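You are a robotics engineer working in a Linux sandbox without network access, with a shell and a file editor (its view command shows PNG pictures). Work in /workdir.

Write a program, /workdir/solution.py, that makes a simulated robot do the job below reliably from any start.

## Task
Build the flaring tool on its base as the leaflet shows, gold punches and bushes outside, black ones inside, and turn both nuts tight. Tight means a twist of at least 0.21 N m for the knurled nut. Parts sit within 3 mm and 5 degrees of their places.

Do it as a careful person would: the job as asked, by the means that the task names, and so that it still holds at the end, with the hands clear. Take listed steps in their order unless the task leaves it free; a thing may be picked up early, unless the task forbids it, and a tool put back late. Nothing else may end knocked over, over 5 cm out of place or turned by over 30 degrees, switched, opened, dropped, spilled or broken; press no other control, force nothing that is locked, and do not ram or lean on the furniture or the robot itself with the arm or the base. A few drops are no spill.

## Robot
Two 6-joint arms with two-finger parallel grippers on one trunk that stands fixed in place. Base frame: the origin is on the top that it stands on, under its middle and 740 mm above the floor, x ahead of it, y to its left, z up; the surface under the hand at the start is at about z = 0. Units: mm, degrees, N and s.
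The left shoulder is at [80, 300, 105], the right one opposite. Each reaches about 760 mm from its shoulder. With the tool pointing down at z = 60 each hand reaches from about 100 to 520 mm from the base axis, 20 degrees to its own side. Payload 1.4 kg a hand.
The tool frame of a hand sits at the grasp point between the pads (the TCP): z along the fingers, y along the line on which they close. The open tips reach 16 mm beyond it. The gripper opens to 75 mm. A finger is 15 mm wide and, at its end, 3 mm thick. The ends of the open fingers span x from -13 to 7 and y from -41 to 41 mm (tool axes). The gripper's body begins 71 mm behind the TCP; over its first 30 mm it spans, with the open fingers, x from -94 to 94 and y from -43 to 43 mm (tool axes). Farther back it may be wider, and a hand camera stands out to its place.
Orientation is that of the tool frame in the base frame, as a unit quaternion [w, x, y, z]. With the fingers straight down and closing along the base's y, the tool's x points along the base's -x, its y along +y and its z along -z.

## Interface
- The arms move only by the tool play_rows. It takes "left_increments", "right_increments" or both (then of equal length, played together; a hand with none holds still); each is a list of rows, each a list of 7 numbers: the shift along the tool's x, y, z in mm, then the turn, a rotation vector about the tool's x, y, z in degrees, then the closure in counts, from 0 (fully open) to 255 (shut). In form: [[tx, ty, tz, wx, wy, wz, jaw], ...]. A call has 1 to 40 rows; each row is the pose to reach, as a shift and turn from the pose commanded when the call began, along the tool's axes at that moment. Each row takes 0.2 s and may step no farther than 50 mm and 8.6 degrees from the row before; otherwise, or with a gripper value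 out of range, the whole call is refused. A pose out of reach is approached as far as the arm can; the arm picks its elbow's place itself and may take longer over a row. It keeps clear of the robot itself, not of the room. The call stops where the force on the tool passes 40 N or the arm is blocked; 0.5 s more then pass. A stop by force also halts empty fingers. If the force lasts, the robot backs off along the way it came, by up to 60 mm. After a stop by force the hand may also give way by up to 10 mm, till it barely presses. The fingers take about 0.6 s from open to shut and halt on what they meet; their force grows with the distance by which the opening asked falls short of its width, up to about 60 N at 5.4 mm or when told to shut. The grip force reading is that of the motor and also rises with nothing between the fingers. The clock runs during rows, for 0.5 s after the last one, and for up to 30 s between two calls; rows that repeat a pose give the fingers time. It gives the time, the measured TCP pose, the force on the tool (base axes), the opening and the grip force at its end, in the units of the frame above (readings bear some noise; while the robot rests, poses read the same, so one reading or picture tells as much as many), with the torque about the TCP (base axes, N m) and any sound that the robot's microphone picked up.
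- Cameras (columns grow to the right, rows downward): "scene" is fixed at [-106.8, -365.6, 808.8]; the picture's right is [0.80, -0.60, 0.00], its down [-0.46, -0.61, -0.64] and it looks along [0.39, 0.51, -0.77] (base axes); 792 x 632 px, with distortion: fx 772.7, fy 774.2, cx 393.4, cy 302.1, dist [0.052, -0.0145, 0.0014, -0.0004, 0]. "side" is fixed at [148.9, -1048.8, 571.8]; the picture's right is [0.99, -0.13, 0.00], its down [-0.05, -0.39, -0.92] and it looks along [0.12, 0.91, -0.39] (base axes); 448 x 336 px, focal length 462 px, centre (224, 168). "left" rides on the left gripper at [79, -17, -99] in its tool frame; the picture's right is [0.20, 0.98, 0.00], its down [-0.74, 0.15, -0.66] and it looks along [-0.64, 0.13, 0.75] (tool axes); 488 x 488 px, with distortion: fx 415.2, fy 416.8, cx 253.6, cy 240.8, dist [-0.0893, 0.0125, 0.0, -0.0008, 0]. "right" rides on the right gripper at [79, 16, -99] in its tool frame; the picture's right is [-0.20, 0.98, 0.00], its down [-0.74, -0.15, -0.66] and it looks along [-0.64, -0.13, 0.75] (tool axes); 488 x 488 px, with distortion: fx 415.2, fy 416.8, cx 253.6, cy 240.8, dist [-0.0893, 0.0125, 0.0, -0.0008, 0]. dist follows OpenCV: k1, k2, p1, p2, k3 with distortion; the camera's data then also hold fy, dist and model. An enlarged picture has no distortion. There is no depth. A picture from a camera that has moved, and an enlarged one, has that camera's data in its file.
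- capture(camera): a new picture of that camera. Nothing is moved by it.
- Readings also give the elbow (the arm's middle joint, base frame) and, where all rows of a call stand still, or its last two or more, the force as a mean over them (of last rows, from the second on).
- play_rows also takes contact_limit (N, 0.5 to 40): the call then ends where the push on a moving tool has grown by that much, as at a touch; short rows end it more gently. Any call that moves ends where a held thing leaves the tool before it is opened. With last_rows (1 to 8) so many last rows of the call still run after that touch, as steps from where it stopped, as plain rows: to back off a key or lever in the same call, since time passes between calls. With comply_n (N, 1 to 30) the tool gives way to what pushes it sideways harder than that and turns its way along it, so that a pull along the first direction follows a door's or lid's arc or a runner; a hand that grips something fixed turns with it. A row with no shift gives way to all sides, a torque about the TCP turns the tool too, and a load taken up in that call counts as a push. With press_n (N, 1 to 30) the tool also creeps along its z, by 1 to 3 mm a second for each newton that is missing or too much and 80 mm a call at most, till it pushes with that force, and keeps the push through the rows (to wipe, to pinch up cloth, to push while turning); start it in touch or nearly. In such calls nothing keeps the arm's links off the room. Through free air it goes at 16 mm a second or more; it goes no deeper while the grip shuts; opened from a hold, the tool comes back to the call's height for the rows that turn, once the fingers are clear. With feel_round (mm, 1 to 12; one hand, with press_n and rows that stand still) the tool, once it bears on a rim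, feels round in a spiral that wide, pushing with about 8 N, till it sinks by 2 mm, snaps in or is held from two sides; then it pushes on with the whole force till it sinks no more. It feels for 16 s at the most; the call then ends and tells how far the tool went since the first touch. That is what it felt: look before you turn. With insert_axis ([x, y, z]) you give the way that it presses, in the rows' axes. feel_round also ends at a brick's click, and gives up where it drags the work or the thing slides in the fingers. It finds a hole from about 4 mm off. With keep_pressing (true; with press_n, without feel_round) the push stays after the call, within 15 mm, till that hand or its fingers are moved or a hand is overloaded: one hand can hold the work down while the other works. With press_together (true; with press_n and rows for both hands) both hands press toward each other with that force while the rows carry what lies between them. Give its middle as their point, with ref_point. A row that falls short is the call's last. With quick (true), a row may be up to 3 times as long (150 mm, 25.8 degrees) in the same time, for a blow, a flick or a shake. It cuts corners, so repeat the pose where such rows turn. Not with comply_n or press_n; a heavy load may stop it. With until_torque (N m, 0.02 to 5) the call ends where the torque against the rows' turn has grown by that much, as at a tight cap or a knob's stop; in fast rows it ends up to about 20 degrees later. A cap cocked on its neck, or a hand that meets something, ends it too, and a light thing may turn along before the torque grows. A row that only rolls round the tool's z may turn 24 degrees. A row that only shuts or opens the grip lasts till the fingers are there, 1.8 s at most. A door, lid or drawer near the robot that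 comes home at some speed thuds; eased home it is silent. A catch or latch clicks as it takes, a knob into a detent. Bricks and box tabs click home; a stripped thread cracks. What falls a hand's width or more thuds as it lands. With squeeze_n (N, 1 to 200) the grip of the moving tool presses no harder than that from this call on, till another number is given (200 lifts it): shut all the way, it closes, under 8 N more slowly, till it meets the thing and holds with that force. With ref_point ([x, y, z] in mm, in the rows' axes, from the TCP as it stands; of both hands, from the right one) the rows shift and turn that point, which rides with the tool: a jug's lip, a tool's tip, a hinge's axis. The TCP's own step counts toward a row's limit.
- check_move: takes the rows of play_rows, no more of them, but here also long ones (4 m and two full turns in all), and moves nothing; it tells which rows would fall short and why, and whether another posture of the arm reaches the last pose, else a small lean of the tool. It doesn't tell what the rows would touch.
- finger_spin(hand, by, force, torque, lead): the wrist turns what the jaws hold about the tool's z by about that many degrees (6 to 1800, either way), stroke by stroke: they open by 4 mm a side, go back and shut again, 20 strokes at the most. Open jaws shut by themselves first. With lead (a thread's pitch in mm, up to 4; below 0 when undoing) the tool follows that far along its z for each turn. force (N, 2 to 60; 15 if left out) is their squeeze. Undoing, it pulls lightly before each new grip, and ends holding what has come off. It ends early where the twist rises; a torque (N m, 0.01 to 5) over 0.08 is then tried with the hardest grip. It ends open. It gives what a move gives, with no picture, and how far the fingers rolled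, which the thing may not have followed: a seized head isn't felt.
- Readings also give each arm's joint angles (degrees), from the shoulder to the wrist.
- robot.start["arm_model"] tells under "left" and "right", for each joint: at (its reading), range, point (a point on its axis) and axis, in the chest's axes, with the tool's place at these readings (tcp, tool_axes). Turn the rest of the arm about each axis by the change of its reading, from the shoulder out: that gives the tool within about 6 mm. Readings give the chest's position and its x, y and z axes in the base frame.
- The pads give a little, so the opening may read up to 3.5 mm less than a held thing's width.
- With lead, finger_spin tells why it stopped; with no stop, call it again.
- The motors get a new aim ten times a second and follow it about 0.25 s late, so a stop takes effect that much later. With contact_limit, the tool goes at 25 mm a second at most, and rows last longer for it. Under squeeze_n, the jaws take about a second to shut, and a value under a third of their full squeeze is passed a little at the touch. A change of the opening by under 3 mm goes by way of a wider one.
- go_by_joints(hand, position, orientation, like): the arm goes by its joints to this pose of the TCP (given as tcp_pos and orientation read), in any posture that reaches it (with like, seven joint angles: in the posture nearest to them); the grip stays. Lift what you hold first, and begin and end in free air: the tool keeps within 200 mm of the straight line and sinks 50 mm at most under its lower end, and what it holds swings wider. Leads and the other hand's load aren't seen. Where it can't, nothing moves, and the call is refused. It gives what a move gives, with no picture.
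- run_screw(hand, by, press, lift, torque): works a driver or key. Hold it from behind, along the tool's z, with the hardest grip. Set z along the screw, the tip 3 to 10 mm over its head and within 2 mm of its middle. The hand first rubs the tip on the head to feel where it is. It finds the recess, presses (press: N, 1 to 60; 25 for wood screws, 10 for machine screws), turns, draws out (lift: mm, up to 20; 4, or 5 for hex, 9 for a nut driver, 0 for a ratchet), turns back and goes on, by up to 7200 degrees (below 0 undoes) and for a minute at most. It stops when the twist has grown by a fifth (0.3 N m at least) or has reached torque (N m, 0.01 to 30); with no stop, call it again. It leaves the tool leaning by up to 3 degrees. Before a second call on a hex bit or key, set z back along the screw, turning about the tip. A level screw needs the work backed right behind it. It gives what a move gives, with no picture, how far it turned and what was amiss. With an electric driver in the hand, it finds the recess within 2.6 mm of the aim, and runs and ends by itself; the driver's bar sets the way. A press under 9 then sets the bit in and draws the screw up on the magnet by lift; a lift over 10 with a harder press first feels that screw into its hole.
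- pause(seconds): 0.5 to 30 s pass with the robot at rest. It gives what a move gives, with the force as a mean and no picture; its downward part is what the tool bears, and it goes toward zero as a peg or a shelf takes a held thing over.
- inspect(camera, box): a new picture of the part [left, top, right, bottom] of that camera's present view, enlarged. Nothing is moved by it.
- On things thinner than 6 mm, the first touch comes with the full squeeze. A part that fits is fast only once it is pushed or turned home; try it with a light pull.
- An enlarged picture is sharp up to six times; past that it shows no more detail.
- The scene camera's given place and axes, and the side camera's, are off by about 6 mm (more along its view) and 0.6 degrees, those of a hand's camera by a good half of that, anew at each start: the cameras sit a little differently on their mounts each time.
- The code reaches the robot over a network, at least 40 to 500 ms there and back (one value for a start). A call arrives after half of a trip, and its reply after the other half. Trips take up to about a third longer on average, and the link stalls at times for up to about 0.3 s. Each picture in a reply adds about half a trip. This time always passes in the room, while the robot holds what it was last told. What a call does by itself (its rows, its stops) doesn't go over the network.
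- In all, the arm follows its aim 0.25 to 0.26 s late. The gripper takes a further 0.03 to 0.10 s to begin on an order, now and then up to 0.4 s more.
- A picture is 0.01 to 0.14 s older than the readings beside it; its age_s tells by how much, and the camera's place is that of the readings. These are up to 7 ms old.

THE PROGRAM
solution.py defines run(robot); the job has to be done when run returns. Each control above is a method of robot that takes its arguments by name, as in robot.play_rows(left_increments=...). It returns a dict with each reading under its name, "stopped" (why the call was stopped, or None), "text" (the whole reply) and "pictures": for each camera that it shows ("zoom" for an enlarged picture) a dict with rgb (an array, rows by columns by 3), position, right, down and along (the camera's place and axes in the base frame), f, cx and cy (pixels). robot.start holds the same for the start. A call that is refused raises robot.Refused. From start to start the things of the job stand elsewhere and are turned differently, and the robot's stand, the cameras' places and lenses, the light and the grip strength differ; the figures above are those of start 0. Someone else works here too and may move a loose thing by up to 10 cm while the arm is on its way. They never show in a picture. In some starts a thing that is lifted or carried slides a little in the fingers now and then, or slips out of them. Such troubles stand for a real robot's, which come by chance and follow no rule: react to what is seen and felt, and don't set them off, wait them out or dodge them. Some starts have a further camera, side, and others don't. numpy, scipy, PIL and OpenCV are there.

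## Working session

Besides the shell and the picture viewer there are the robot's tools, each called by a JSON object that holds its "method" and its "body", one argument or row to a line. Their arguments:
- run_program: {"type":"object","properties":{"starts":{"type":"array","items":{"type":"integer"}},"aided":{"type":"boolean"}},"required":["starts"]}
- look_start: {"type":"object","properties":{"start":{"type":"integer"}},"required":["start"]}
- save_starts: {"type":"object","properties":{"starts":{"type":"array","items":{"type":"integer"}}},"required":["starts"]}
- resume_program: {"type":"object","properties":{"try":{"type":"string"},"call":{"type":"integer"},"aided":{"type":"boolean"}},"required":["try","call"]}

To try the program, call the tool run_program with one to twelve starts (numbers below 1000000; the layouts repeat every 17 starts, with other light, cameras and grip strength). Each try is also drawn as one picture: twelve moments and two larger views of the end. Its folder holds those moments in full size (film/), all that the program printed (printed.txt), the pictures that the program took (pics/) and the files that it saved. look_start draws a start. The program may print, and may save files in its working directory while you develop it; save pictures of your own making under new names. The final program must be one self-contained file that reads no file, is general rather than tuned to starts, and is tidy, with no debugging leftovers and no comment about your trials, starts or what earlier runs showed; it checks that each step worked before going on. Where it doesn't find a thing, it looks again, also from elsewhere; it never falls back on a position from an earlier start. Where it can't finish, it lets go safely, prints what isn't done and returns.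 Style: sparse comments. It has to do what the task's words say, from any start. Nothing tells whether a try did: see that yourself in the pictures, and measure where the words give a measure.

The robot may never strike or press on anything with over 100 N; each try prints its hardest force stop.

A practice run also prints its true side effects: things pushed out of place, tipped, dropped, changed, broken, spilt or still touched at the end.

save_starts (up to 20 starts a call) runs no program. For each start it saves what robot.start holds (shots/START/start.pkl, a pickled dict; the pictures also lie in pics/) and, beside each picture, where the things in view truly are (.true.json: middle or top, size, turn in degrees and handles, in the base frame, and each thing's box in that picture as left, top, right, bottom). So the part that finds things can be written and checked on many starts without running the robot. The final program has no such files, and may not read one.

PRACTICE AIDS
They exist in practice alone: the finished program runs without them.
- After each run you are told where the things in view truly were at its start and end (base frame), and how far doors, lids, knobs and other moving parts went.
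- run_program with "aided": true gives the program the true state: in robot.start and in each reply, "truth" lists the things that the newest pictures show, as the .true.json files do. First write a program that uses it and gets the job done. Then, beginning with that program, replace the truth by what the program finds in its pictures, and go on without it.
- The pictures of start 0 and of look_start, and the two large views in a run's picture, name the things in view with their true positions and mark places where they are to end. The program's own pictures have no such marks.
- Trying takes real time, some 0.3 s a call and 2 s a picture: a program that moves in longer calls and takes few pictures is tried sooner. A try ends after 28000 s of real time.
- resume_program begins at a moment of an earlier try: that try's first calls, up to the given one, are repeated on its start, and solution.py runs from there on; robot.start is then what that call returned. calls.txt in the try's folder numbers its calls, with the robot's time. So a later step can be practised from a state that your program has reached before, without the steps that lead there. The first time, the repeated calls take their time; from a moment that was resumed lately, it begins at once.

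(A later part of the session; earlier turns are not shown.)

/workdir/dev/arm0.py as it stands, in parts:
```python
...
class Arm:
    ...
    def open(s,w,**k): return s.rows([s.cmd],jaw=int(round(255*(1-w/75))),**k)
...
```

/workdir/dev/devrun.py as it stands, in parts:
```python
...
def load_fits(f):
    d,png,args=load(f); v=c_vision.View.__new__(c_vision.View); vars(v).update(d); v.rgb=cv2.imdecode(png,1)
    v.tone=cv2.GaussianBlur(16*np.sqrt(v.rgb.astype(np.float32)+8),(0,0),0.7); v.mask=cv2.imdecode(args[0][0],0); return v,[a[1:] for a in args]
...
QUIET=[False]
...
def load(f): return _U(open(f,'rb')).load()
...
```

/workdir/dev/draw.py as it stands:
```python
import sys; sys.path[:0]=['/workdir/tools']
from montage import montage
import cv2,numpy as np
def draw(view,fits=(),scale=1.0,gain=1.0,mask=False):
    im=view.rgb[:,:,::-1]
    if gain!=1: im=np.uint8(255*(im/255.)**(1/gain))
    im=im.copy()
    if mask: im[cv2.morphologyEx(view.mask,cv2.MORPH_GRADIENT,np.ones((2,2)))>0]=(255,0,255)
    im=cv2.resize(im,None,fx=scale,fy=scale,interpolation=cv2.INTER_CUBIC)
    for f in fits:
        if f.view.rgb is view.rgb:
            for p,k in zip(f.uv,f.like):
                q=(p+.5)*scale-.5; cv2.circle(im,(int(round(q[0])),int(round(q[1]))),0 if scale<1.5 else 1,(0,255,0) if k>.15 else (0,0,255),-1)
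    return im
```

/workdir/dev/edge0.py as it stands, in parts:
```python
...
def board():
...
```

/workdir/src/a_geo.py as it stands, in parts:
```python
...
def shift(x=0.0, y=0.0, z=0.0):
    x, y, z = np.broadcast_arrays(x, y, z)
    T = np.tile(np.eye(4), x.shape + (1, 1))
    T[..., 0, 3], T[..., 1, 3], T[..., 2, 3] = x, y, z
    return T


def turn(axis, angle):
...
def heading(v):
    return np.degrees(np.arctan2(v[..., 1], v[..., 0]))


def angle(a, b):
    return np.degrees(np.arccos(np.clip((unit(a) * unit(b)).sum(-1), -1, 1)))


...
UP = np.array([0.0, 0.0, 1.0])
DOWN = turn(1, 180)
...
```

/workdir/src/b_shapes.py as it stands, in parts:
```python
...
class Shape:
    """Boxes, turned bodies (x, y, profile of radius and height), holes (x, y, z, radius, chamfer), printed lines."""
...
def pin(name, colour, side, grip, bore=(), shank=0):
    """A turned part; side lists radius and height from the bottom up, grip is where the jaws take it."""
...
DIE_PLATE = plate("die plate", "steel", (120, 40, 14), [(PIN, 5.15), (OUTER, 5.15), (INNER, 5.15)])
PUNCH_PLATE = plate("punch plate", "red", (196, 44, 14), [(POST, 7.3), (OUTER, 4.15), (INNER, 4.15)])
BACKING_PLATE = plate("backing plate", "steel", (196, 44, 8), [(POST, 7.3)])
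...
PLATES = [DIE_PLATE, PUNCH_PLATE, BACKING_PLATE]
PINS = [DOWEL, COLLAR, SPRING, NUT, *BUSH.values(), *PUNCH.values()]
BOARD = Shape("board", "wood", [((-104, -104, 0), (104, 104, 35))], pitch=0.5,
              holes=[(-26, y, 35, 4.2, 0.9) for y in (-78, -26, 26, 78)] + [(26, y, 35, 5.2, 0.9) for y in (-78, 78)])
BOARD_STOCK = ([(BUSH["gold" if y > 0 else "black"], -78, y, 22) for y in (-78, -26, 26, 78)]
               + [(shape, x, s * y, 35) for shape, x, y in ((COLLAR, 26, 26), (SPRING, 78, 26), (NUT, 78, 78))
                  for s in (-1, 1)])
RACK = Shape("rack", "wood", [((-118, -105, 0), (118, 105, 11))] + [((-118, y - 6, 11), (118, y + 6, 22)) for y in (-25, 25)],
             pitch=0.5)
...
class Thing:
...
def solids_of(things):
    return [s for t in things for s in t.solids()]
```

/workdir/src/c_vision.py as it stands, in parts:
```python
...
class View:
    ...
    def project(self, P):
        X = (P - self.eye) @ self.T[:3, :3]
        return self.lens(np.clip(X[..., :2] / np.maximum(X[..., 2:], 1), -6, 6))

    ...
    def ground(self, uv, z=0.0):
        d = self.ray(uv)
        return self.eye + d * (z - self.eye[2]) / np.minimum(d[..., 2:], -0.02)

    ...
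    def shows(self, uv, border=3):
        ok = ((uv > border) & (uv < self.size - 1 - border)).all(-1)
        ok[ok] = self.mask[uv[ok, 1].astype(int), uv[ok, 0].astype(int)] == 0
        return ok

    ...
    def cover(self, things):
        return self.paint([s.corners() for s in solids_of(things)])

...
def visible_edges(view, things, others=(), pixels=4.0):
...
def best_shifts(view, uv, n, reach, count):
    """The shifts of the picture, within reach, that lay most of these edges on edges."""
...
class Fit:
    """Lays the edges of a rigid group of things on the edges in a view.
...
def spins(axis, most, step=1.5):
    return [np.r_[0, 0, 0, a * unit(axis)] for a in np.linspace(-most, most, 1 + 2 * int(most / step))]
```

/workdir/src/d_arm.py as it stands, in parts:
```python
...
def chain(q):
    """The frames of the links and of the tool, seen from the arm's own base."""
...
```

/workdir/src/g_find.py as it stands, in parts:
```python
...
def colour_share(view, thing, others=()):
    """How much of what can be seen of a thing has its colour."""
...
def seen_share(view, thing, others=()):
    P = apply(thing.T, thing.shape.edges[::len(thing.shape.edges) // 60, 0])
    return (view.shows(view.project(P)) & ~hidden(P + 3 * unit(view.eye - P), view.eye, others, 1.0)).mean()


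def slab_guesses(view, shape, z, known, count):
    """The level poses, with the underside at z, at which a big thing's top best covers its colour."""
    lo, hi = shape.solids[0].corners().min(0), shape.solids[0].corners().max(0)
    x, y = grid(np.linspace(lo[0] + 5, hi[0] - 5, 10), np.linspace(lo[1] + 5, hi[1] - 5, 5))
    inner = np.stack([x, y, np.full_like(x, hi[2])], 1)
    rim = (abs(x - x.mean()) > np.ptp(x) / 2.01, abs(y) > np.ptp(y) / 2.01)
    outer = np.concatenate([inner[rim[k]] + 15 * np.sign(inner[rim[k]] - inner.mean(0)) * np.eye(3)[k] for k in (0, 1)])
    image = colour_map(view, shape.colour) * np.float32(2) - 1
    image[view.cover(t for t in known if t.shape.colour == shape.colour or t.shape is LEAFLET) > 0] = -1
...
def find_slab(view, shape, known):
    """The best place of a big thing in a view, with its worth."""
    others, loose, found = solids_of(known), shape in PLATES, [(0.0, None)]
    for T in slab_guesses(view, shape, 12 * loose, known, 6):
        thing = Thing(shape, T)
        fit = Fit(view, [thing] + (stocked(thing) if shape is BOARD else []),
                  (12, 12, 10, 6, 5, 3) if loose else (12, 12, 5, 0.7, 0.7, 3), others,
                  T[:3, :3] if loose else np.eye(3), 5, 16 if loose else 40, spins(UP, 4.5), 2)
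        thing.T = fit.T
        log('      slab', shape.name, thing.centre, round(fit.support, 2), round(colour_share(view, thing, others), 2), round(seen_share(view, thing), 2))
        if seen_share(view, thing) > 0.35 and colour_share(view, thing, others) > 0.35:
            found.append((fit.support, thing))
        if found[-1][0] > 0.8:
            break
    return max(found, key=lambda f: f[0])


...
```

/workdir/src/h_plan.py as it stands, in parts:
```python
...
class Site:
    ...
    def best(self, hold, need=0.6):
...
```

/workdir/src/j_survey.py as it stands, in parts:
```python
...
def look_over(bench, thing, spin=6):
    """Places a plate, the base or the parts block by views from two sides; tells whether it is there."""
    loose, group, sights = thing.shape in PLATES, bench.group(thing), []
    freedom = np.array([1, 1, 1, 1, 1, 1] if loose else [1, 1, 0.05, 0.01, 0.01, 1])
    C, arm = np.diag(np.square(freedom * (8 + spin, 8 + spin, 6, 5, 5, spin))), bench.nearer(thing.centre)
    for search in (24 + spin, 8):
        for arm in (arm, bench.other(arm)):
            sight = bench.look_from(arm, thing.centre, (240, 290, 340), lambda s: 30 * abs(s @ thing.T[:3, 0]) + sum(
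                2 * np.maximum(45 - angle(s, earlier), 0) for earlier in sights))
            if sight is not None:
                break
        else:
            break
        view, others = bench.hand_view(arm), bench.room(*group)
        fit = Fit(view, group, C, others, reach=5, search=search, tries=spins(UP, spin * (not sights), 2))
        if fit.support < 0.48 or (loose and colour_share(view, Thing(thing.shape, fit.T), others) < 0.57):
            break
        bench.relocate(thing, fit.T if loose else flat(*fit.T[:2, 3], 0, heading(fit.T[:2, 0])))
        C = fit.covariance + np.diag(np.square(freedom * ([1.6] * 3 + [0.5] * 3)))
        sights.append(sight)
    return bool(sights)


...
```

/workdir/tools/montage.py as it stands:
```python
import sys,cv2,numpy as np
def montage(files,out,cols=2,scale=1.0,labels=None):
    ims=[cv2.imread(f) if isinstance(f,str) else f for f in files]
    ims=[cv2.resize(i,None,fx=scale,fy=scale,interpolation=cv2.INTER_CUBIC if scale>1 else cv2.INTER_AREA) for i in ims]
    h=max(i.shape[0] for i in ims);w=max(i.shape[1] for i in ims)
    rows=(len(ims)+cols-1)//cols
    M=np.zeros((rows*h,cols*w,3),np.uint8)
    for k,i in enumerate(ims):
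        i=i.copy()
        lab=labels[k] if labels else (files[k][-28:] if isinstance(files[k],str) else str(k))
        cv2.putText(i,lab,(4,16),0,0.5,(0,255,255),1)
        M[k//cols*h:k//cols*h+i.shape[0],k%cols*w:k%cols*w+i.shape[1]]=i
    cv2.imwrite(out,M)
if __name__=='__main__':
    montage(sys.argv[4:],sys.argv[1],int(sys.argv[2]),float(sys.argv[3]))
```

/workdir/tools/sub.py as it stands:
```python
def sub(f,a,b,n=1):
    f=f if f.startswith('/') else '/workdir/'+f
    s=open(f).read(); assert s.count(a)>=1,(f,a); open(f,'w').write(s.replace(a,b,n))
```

```bash
cd /workdir; grep -n -A1 "== nut" runs/031_start57/log.txt | grep -v "^--" | cut -c1-130 | tail -22; cat > dev/t_tumble.py <<'E'
from benches import *
from m_main import *
import devrun
from draw import draw
devrun.QUIET[0]=True
def tumbled(view, thing, others):
    shape, fits = thing.shape, []
    for tilt in range(0, 181, 25):
        for yaw in np.arange(0, 360, 360 / (1 + int(13 * np.sin(np.radians(tilt))))):
            T = shift(*thing.centre) @ turn(2, yaw) @ turn(1, tilt) @ shift(z=-shape.hi[2] / 2)
            fits.append(Fit(view, [Thing(shape, T)], (6, 6, 6, 15, 15, 15), others, reach=4, search=14, keep=1))
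    fits.sort(key=lambda f:-f.score)
    return fits
out=[]
for n in sys.argv[2:]:
    v,args=load_fits('/workdir/runs/%s/fits/%04d.pkl'%(sys.argv[1],int(n)))
    things,a,k=args[0]; t0=time.time()
    fits=tumbled(v,things[0],a[1])
    print(n,len(fits),round(time.time()-t0,1),things[0].centre)
    for f in fits[:4]: print('    ',round(f.score,2),round(f.support,2),Thing(things[0].shape,f.T).centre,round(angle(f.T[:3,2],UP)),round(heading(f.T[:3,2])))
    cv2.imwrite('/workdir/viz/t%s.jpg'%n,draw(v,fits[:1],1.5,mask=False))
E
cd dev; python3 t_tumble.py 031_start57 767 810 682
```

```text
570:1250  921 == nut left [422.6 244.3  43. ] seat 2 [ 0. -0.  7.  0. 10.  0.]
571-1257  929    fit#680 nut           sup 0.79 sc 0.39 n 314 [ 1.4  0.5  0.1 -0.  -0.2  0. ] [0.2 0.1 0.3]
667:1371 1021 == nut left [424.5 400.3  43. ] seat 3 [  0.   0.   7.  -0. -10.  -0.]
668-1377 1029    fit#739 nut           sup 0.62 sc 0.33 n 447 [ 0.8  1.2  0.2 -0.1 -0.1 -0. ] [0.1 0.1 0.3]
683:1423 1059 == nut left [427.5 260.7  50.6] seat 5 [ -0.   0.   3.   0. -60.   0.]
684-1428 1063    fit#767 nut           sup 0.20 sc 0.10 n 314 [ 0.4  0.4  0.4 -0.3  0.1  0.6] [0.1 0.4 0.4]
772:1508 1125 == nut left [427.  260.5  43. ] seat 3 [ 0.  0.  7.  0.  5. -0.]
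773-1513 1130    fit#810 nut           sup 0.29 sc 0.13 n 315 [ 2.3  0.5  0.6 -0.1 -0.1  0. ] [0.3 0.1 0.5]
844:1587 1188 == nut left [427.2 259.6  50.6] seat 13 [  0.  -0.   3.  -0. -50.   0.]
845-1591 1192    fit#851 nut           sup 0.23 sc 0.11 n 313 [ 0.3  2.5  0.1  0.  -0.  -5.6] [0.1 0.5 0.3]
933:1674 1254 == nut left [427.1 259.6  43. ] seat 3 [ 0. -0.  7.  0. 10. -0.]
934-1679 1260    fit#894 nut           sup 0.28 sc 0.13 n 315 [ 2.5  1.2  0.1 -0.1 -0.   0. ] [0.3 0.1 0.4]
995:1752 1316 == nut left [426.7 259.4  43. ] seat 3 [-0. -0. 11. -0. 10.  0.]
996-1756 1322    fit#935 nut           sup 0.27 sc 0.13 n 314 [ 3.1  1.8  0.2 -0.   0.  -0. ] [0.3 0.1 0.5]
1067:1831 1381 == nut left [427.1 254.6  50.6] seat 8 [  0.  -0.   3.   0. -60.   0.]
1068-1837 1389    fit#978 nut           sup 0.27 sc 0.14 n 314 [ 1.8 -3.2  0.4  0.   0.   8.6] [0.1 0.5 0.4]
1156:1915 1452 == nut left [427.2 254.6  50.6] seat 5 [ -0.   0.   3.  -0. -65.   0.]
1157-1923 1460    fit#1021 nut           sup 0.20 sc 0.10 n 318 [ 0.8  3.9 -0.2 -0.   0.   5.3] [0.1 0.4 0.4]
1245:1996 1522 == nut left [426.9 259.2  43. ] seat 2 [-0. -0. 11. -0. 15. -0.]
1246-1999 1528    fit#1064 nut           sup 0.28 sc 0.12 n 315 [ 3.2  2.1  0.  -0.1 -0.   0. ] [0.3 0.1 0.4]
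1318:2069 1588 == nut left [427.3 260.5  50.6] seat 8 [  0.  -0.   3.  -0. -65.   0.]
1319-2072 1592    fit#1107 nut           sup 0.21 sc 0.10 n 318 [-0.4  0.6 -0.1 -0.   0.   2.7] [0.1 0.4 0.4]
767 63 2.5 [427.5 260.7  50.6]
     0.39 0.75 [427.3 258.9  45.9] 17 76
     0.39 0.75 [427.3 258.9  45.9] 17 76
     0.38 0.75 [427.3 258.9  45.9] 17 76
     0.38 0.74 [427.3 258.8  45.9] 17 76
810 63 3.2 [427.  260.5  43. ]
     0.43 0.82 [427.9 259.6  45.6] 17 76
     0.43 0.81 [427.9 259.6  45.6] 17 76
     0.43 0.83 [427.9 259.6  45.6] 17 76
     0.42 0.8 [427.9 259.6  45.6] 17 76
682 63 3.2 [424.  244.8  43.1]
     0.42 0.81 [423.7 245.2  42.8] 0 171
     0.42 0.82 [423.7 245.2  42.8] 0 169
     0.41 0.8 [423.7 245.2  42.8] 0 169
     0.41 0.81 [423.7 245.2  42.8] 0 169
```

```bash
cd /workdir; cat > dev/t_pegs.py <<'E'
from benches import *
from m_main import *
import devrun
from draw import draw
devrun.QUIET[0]=True
b=load('/workdir/runs/031_start57/state/765.pkl')
for n in (767,851,978,1021):
  v,args=load_fits('/workdir/runs/031_start57/fits/%04d.pkl'%n); best=[]
  for x,y in ((78,78),(78,-78),(78,26),(78,-26),(26,26),(26,-26)):
    T=b.board.T@shift(x,y,35)
    if not v.shows(v.project(T[:3,3][None]))[0]: continue
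    r=[]
    for rad in (4,4.5,5,6,6.5,7):
        for h in (4,5,6,8,10,12,14,16):
            f=Fit(v,[Thing(pin('p','wood',[(rad,0),(rad,h-1),(rad-1,h)],3),T)],(3,3,0.7,.1,.1,.1),reach=2,search=6,keep=1); r.append((round(f.score,2),round(f.support,2),rad,h,f))
    r.sort(key=lambda a:-a[0]); print(n,x,y,[a[:4] for a in r[:3]]); best.append(r[0][4])
  cv2.imwrite('/workdir/viz/t%s.jpg'%n,draw(v,best,1.5,mask=False))
E
cd dev; python3 t_pegs.py | sed 's/np.float64//g'; cd ..; python3 tools/montage.py viz/m.png 4 0.5 viz/t767.jpg viz/t851.jpg viz/t978.jpg viz/t1021.jpg
grep -h "slab \(die\|backing\|punch\) plate" runs/0[23]*/log.txt | sed 's/\[ */[/' | awk '{n=NF; if($(n-2)>0.55 && $n>0.35 && $(n-1)<0.6) print}' | cut -c10-100 | sort -k2,3 | awk '{print}' | head -50
```

```text
767 78 -78 [((0.46), (0.83), 4, 6), ((0.4), (0.74), 4, 5), ((0.36), (0.73), 4, 4)]
767 78 26 [((0.44), (0.91), 6, 6), ((0.4), (0.68), 6, 16), ((0.35), (0.77), 6, 5)]
767 78 -26 [((0.32), (0.65), 6, 6), ((0.31), (0.68), 6, 4), ((0.31), (0.63), 6, 5)]
851 78 78 [((0.47), (0.93), 4, 6), ((0.33), (0.6), 4, 4), ((0.32), (0.58), 4.5, 6)]
851 78 -78 [((0.55), (0.93), 4, 6), ((0.5), (0.91), 4, 8), ((0.49), (0.88), 4, 5)]
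851 78 26 [((0.45), (0.89), 6, 6), ((0.35), (0.75), 6, 5), ((0.27), (0.52), 6, 4)]
851 78 -26 [((0.22), (0.48), 6, 6), ((0.17), (0.43), 5, 10), ((0.17), (0.39), 6, 8)]
978 78 -78 [((0.13), (0.27), 4.5, 5), ((0.13), (0.3), 5, 4), ((0.13), (0.28), 5, 5)]
1021 78 -78 [((0.1), (0.17), 4, 5), ((0.1), (0.22), 6, 10), ((0.1), (0.2), 6, 12)]
       slab backing plate [681.1 -309.3   16.1] 0.69 0.25 0.65
       slab backing plate [715.2 -321.4   14.8] 1.0 0.5 0.48
       slab die plate [372.9 -444.     9.5] 0.66 0.51 0.98
       slab die plate [639.7 -98.7  22. ] 0.58 0.48 0.72
```

View /workdir/viz/m.png

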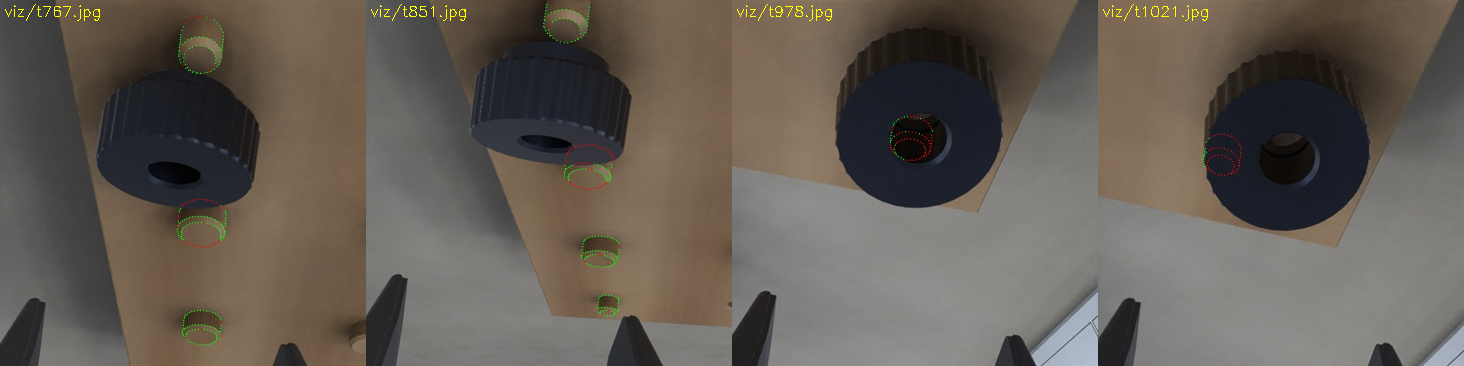

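```bash
cd /workdir; PYTHONPATH=tools python3 - <<'E'
from sub import sub
# pegs
sub('src/b_shapes.py','''BOARD = Shape("board", "wood", [((-104, -104, 0), (104, 104, 35))], pitch=0.5,
''','''BOARD = Shape("board", "wood", [((-104, -104, 0), (104, 104, 35))], pitch=0.5,
              turned=[(x, s * y, [(0, 35), (r, 35), (r, 40), (r - 1, 41), (0, 41)])
                      for x, y, r in ((26, 26, 6), (78, 26, 6), (78, 78, 4)) for s in (-1, 1)],
''')
# plates under glare
sub('src/g_find.py','''def slab_guesses(view''','''def looks_right(view, fit, others, least):
    """Steel may glare, so the colour is not asked for where a whole plate fits well."""
    thing = Thing(fit.things[0].shape, fit.T)
    return colour_share(view, thing, others) > least or (
        thing.shape in PLATES and fit.support > 0.68 and seen_share(view, thing, others) > 0.7)


def outline_guesses(view, shape, known, count):
    """The level poses at which a plate's top best meets edges in the picture, redrawn as if seen from above."""
    reach, top, found = 200 if view.arm else 400, shape.hi[2], []
    middle = view.ground(view.size * (0.5, 0.4 if view.arm else 0.5), top)
    blank = np.zeros((2 * reach, 2 * reach, 3))
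    above = View({"f": 8000, "cx": reach, "cy": reach, "rgb": blank}, shift(*middle) @ shift(z=1e4) @ DOWN)
    poses = shift(*middle[:2]) @ turn(2, np.arange(0, 180, 3))
    outlines = [visible_edges(above, [Thing(shape, T)])[1:] for T in poses]
    uv = np.float32(view.project(above.ground(np.moveaxis(np.indices(above.size)[::-1], 0, -1), top)))
    above.rgb = cv2.remap(view.rgb, uv, None, cv2.INTER_LINEAR)
    taken = view.mask | view.cover(t for t in known if t.shape is not RACK)
    above.mask = cv2.dilate(cv2.remap(taken, uv, None, cv2.INTER_NEAREST, borderValue=1), np.ones((5, 5)))
    peaks = [(votes, shift(*(above.ground(above.c + d, top) - middle)) @ T)
             for T, outline in zip(poses, outlines) for votes, d in best_shifts(above, *outline, reach, count)]
    for _, T in sorted(peaks, key=lambda p: -p[0]):
        if len(found) < count and all(norm((T - other)[:3, 3]) > 12 for other in found):
            found.append(T)
            yield T


def slab_guesses(view''')
sub('src/g_find.py','''    for T in slab_guesses(view, shape, 12 * loose, known, 6):
''','''    for T in itertools.chain(slab_guesses(view, shape, 12 * loose, known, 6),
                             outline_guesses(view, shape, known, 3) if loose else ()):
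''')
sub('src/g_find.py','''        if seen_share(view, thing) > 0.35 and colour_share(view, thing, others) > 0.35:''','''        if seen_share(view, thing) > 0.35 and looks_right(view, fit, others, 0.35):''')
sub('src/j_survey.py','''(loose and colour_share(view, Thing(thing.shape, fit.T), others) < 0.57)''','''(loose and not looks_right(view, fit, others, 0.57))''')
open('src/g_find.py','a').write('''

def fit_tumbled(view, thing, others):
    """The pose of a turned part in a close view, however it may have come to rest."""
    shape = thing.shape
    poses = [shift(*thing.centre) @ turn(2, yaw) @ turn(1, tilt) @ shift(z=-shape.hi[2] / 2) for tilt in range(0, 181, 30)
             for yaw in np.arange(0, 360, 360 / (1 + int(11 * np.sin(np.radians(tilt)))))]
    return max((Fit(view, [Thing(shape, T)], (6, 6, 6, 15, 15, 15), others, reach=4, search=14, keep=1) for T in poses),
               key=lambda fit: fit.score * (fit.count > 60))
''')
E
cat > dev/t_outline.py <<'E'
from benches import *
from m_main import *
import devrun, g_find
from draw import draw
devrun.QUIET[0]=True
for run,cp,n,shape in (('031_start54',205,207,DIE_PLATE),('031_start51',205,207,DIE_PLATE),('031_start51',205,162,DIE_PLATE),('031_start56',231,237,DIE_PLATE),('031_start54',205,204,BACKING_PLATE),('031_start54',205,204,PUNCH_PLATE),('031_start51',205,193,DIE_PLATE),('031_start51',205,193,BACKING_PLATE),('031_start56',231,231,DIE_PLATE),('031_start56',231,231,BACKING_PLATE)):
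    b=load('/workdir/runs/%s/state/%d.pkl'%(run,cp)); v,args=load_fits('/workdir/runs/%s/fits/%04d.pkl'%(run,n)); v.arm=b.arms[0] if v.size[0]<600 else None
    if not hasattr(v,'white'): v.white=np.median(v.rgb,(0,1))
    known=[t for t in b.things if t.shape is not shape]; t0=time.time()
    G=list(outline_guesses(v,shape,known,3)); print(run,n,shape.name,round(time.time()-t0,1),[t.centre for t in b.things if t.shape is shape])
    for T in G:
        f=Fit(v,[Thing(shape,T)],(12,12,10,6,5,3),solids_of(known),T[:3,:3],5,16,spins(UP,4.5),2); th=Thing(shape,f.T)
        print('    ',T[:2,3],round(heading(T[:2,0])),'->',th.centre,round(f.support,2),round(colour_share(v,th,solids_of(known)),2),round(seen_share(v,th),2),looks_right(v,f,solids_of(known),0.35))
E
cd dev; python3 t_outline.py
```

```text
031_start54 207 die plate 1.0 [array([ 376.2, -447.7,    7. ])]
     [ 372.1 -444.6] 150 -> [ 371.7 -445.7    7.8] 0.76 0.0 1.0 True
     [ 389.6 -454.6] 150 -> [ 390.6 -456.6    8.7] 0.47 0.0 0.92 False
     [ 354.6 -434.6] 150 -> [ 352.6 -434.3    8.2] 0.42 0.0 1.0 False
031_start51 207 die plate 0.9 [array([ 190. , -241. ,    7.1])]
     [ 190.2 -242.1] 90 -> [ 188.9 -242.1    5.8] 0.86 0.43 1.0 True
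     [ 190.2 -222.1] 90 -> [ 188.9 -242.1    5.8] 0.87 0.43 1.0 True
     [ 190.2 -262.1] 90 -> [ 188.9 -242.1    5.8] 0.86 0.47 1.0 True
031_start51 162 die plate 0.9 [array([ 190. , -241. ,    7.1])]
     [ 191.5 -239.4] 90 -> [ 191.6 -239.2    7.4] 0.88 0.86 0.48 True
     [ 191.5 -178.2] 90 -> [ 192.3 -178.3    7.5] 0.32 0.61 0.82 True
     [ 191.5 -220.7] 90 -> [ 191.7 -218.7    7.3] 0.44 0.72 0.61 True
031_start56 237 die plate 0.9 [array([ 378.9, -125.1,    7. ])]
     [ 464.  -150.7] 150 -> [ 464.9 -150.3    7.7] 0.93 0.7 0.79 True
     [ 481.5 -161.9] 147 -> [ 483.8 -162.     7.7] 0.65 0.77 0.74 True
     [ 446.5 -139.4] 147 -> [ 446.2 -138.9    7.5] 0.54 0.5 0.85 True
031_start54 204 backing plate 4.0 [array([ 451.9, -186.9,   27.4])]
     [ 464.4 -182.3] 84 -> [ 464.3 -184.1    4.9] 0.9 0.93 1.0 True
     [ 476.9 -186. ] 75 -> [ 470.9 -185.     1.9] 0.74 0.85 1.0 True
     [ 443.1 -183.5] 99 -> [ 443.6 -185.5    4. ] 0.47 0.51 1.0 True
031_start54 204 punch plate 4.6 [array([128.9, 148.4,   7. ])]
     [129.4 150.2] 60 -> [129.7 151.1   6. ] 0.96 1.0 0.98 True
     [118.2 131.5] 60 -> [129.2 148.   11.1] 0.92 0.98 0.98 True
     [140.7 169. ] 60 -> [130.2 154.3   0.6] 0.94 0.98 0.98 True
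031_start51 193 die plate 4.4 [array([ 190. , -241. ,    7.1])]
     [ 192.4 -239.5] 90 -> [ 193.1 -237.     5.7] 0.95 0.85 0.43 True
     [ 363.7 -129.5] 12 -> [ 368.9 -142.7    5.2] 0.35 0.0 1.0 False
     [ 192.4 -217. ] 93 -> [ 195.6 -234.6    0. ] 0.92 0.85 0.43 True
031_start51 193 backing plate 4.1 [array([ 512.2, -133.7,   27.5])]
     [ 528.6 -116. ] 102 -> [ 525.4 -118.4    8.4] 0.83 0.81 1.0 True
     [ 512.3 -124.8] 114 -> [ 526.4 -121.    14.2] 0.5 0.78 1.0 True
     [ 471.1 -164.8] 156 -> [ 473.5 -163.1    5.9] 0.49 0.28 1.0 False
031_start56 231 die plate 4.5 [array([ 378.9, -125.1,    7. ])]
     [ 378.1 -123.2] 150 -> [ 378.6 -122.2    7.7] 0.81 0.81 1.0 True
     [ 395.6 -133.2] 150 -> [ 397.7 -133.     6.6] 0.56 0.69 1.0 True
     [ 359.3 -111.9] 150 -> [ 360.5 -111.5    7.2] 0.47 0.62 1.0 True
031_start56 231 backing plate 4.8 [array([ 473.5, -378.3,   27.6])]
     [ 484. -374.] 72 -> [ 486.3 -361.8    7.8] 0.45 0.86 1.0 True
     [ 469.  -371.5] 81 -> [ 462.5 -375.1    1.6] 0.0 0.47 1.0 True
     [ 395.3 -401.5] 141 -> [ 400.6 -390.7    6.2] 0.16 0.36 1.0 True
```

```bash
cd /workdir; ls; wc -l src/*.py; cat solution.py
```

```text
benches
dev
old
pics
runs
shots
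solution.py
src
start0
tools
viz
   145 src/a_geo.py
   137 src/b_shapes.py
   217 src/c_vision.py
   318 src/d_arm.py
    72 src/e_paths.py
    86 src/f_calib.py
   260 src/g_find.py
    89 src/h_plan.py
   132 src/i_bench.py
   200 src/j_survey.py
   200 src/k_moves.py
   321 src/l_skills.py
   155 src/m_main.py
  2332 total
import sys,os,shutil; sys.path[:0]=['/workdir/dev','/workdir/src']
from devrun import *
import m_main
RESUME_FROM=None
def run(robot):
    robot=Spy(robot)
    if RESUME_FROM: RESUME[0]='/workdir/runs/%s/state/%d.pkl'%RESUME_FROM; robot.n=RESUME_FROM[1]
    try: m_main.run(robot)
    except Exception as e: log(traceback.format_exc()); print('CRASH',repr(e))
    flush_pics(); log('calls',robot.n)
```

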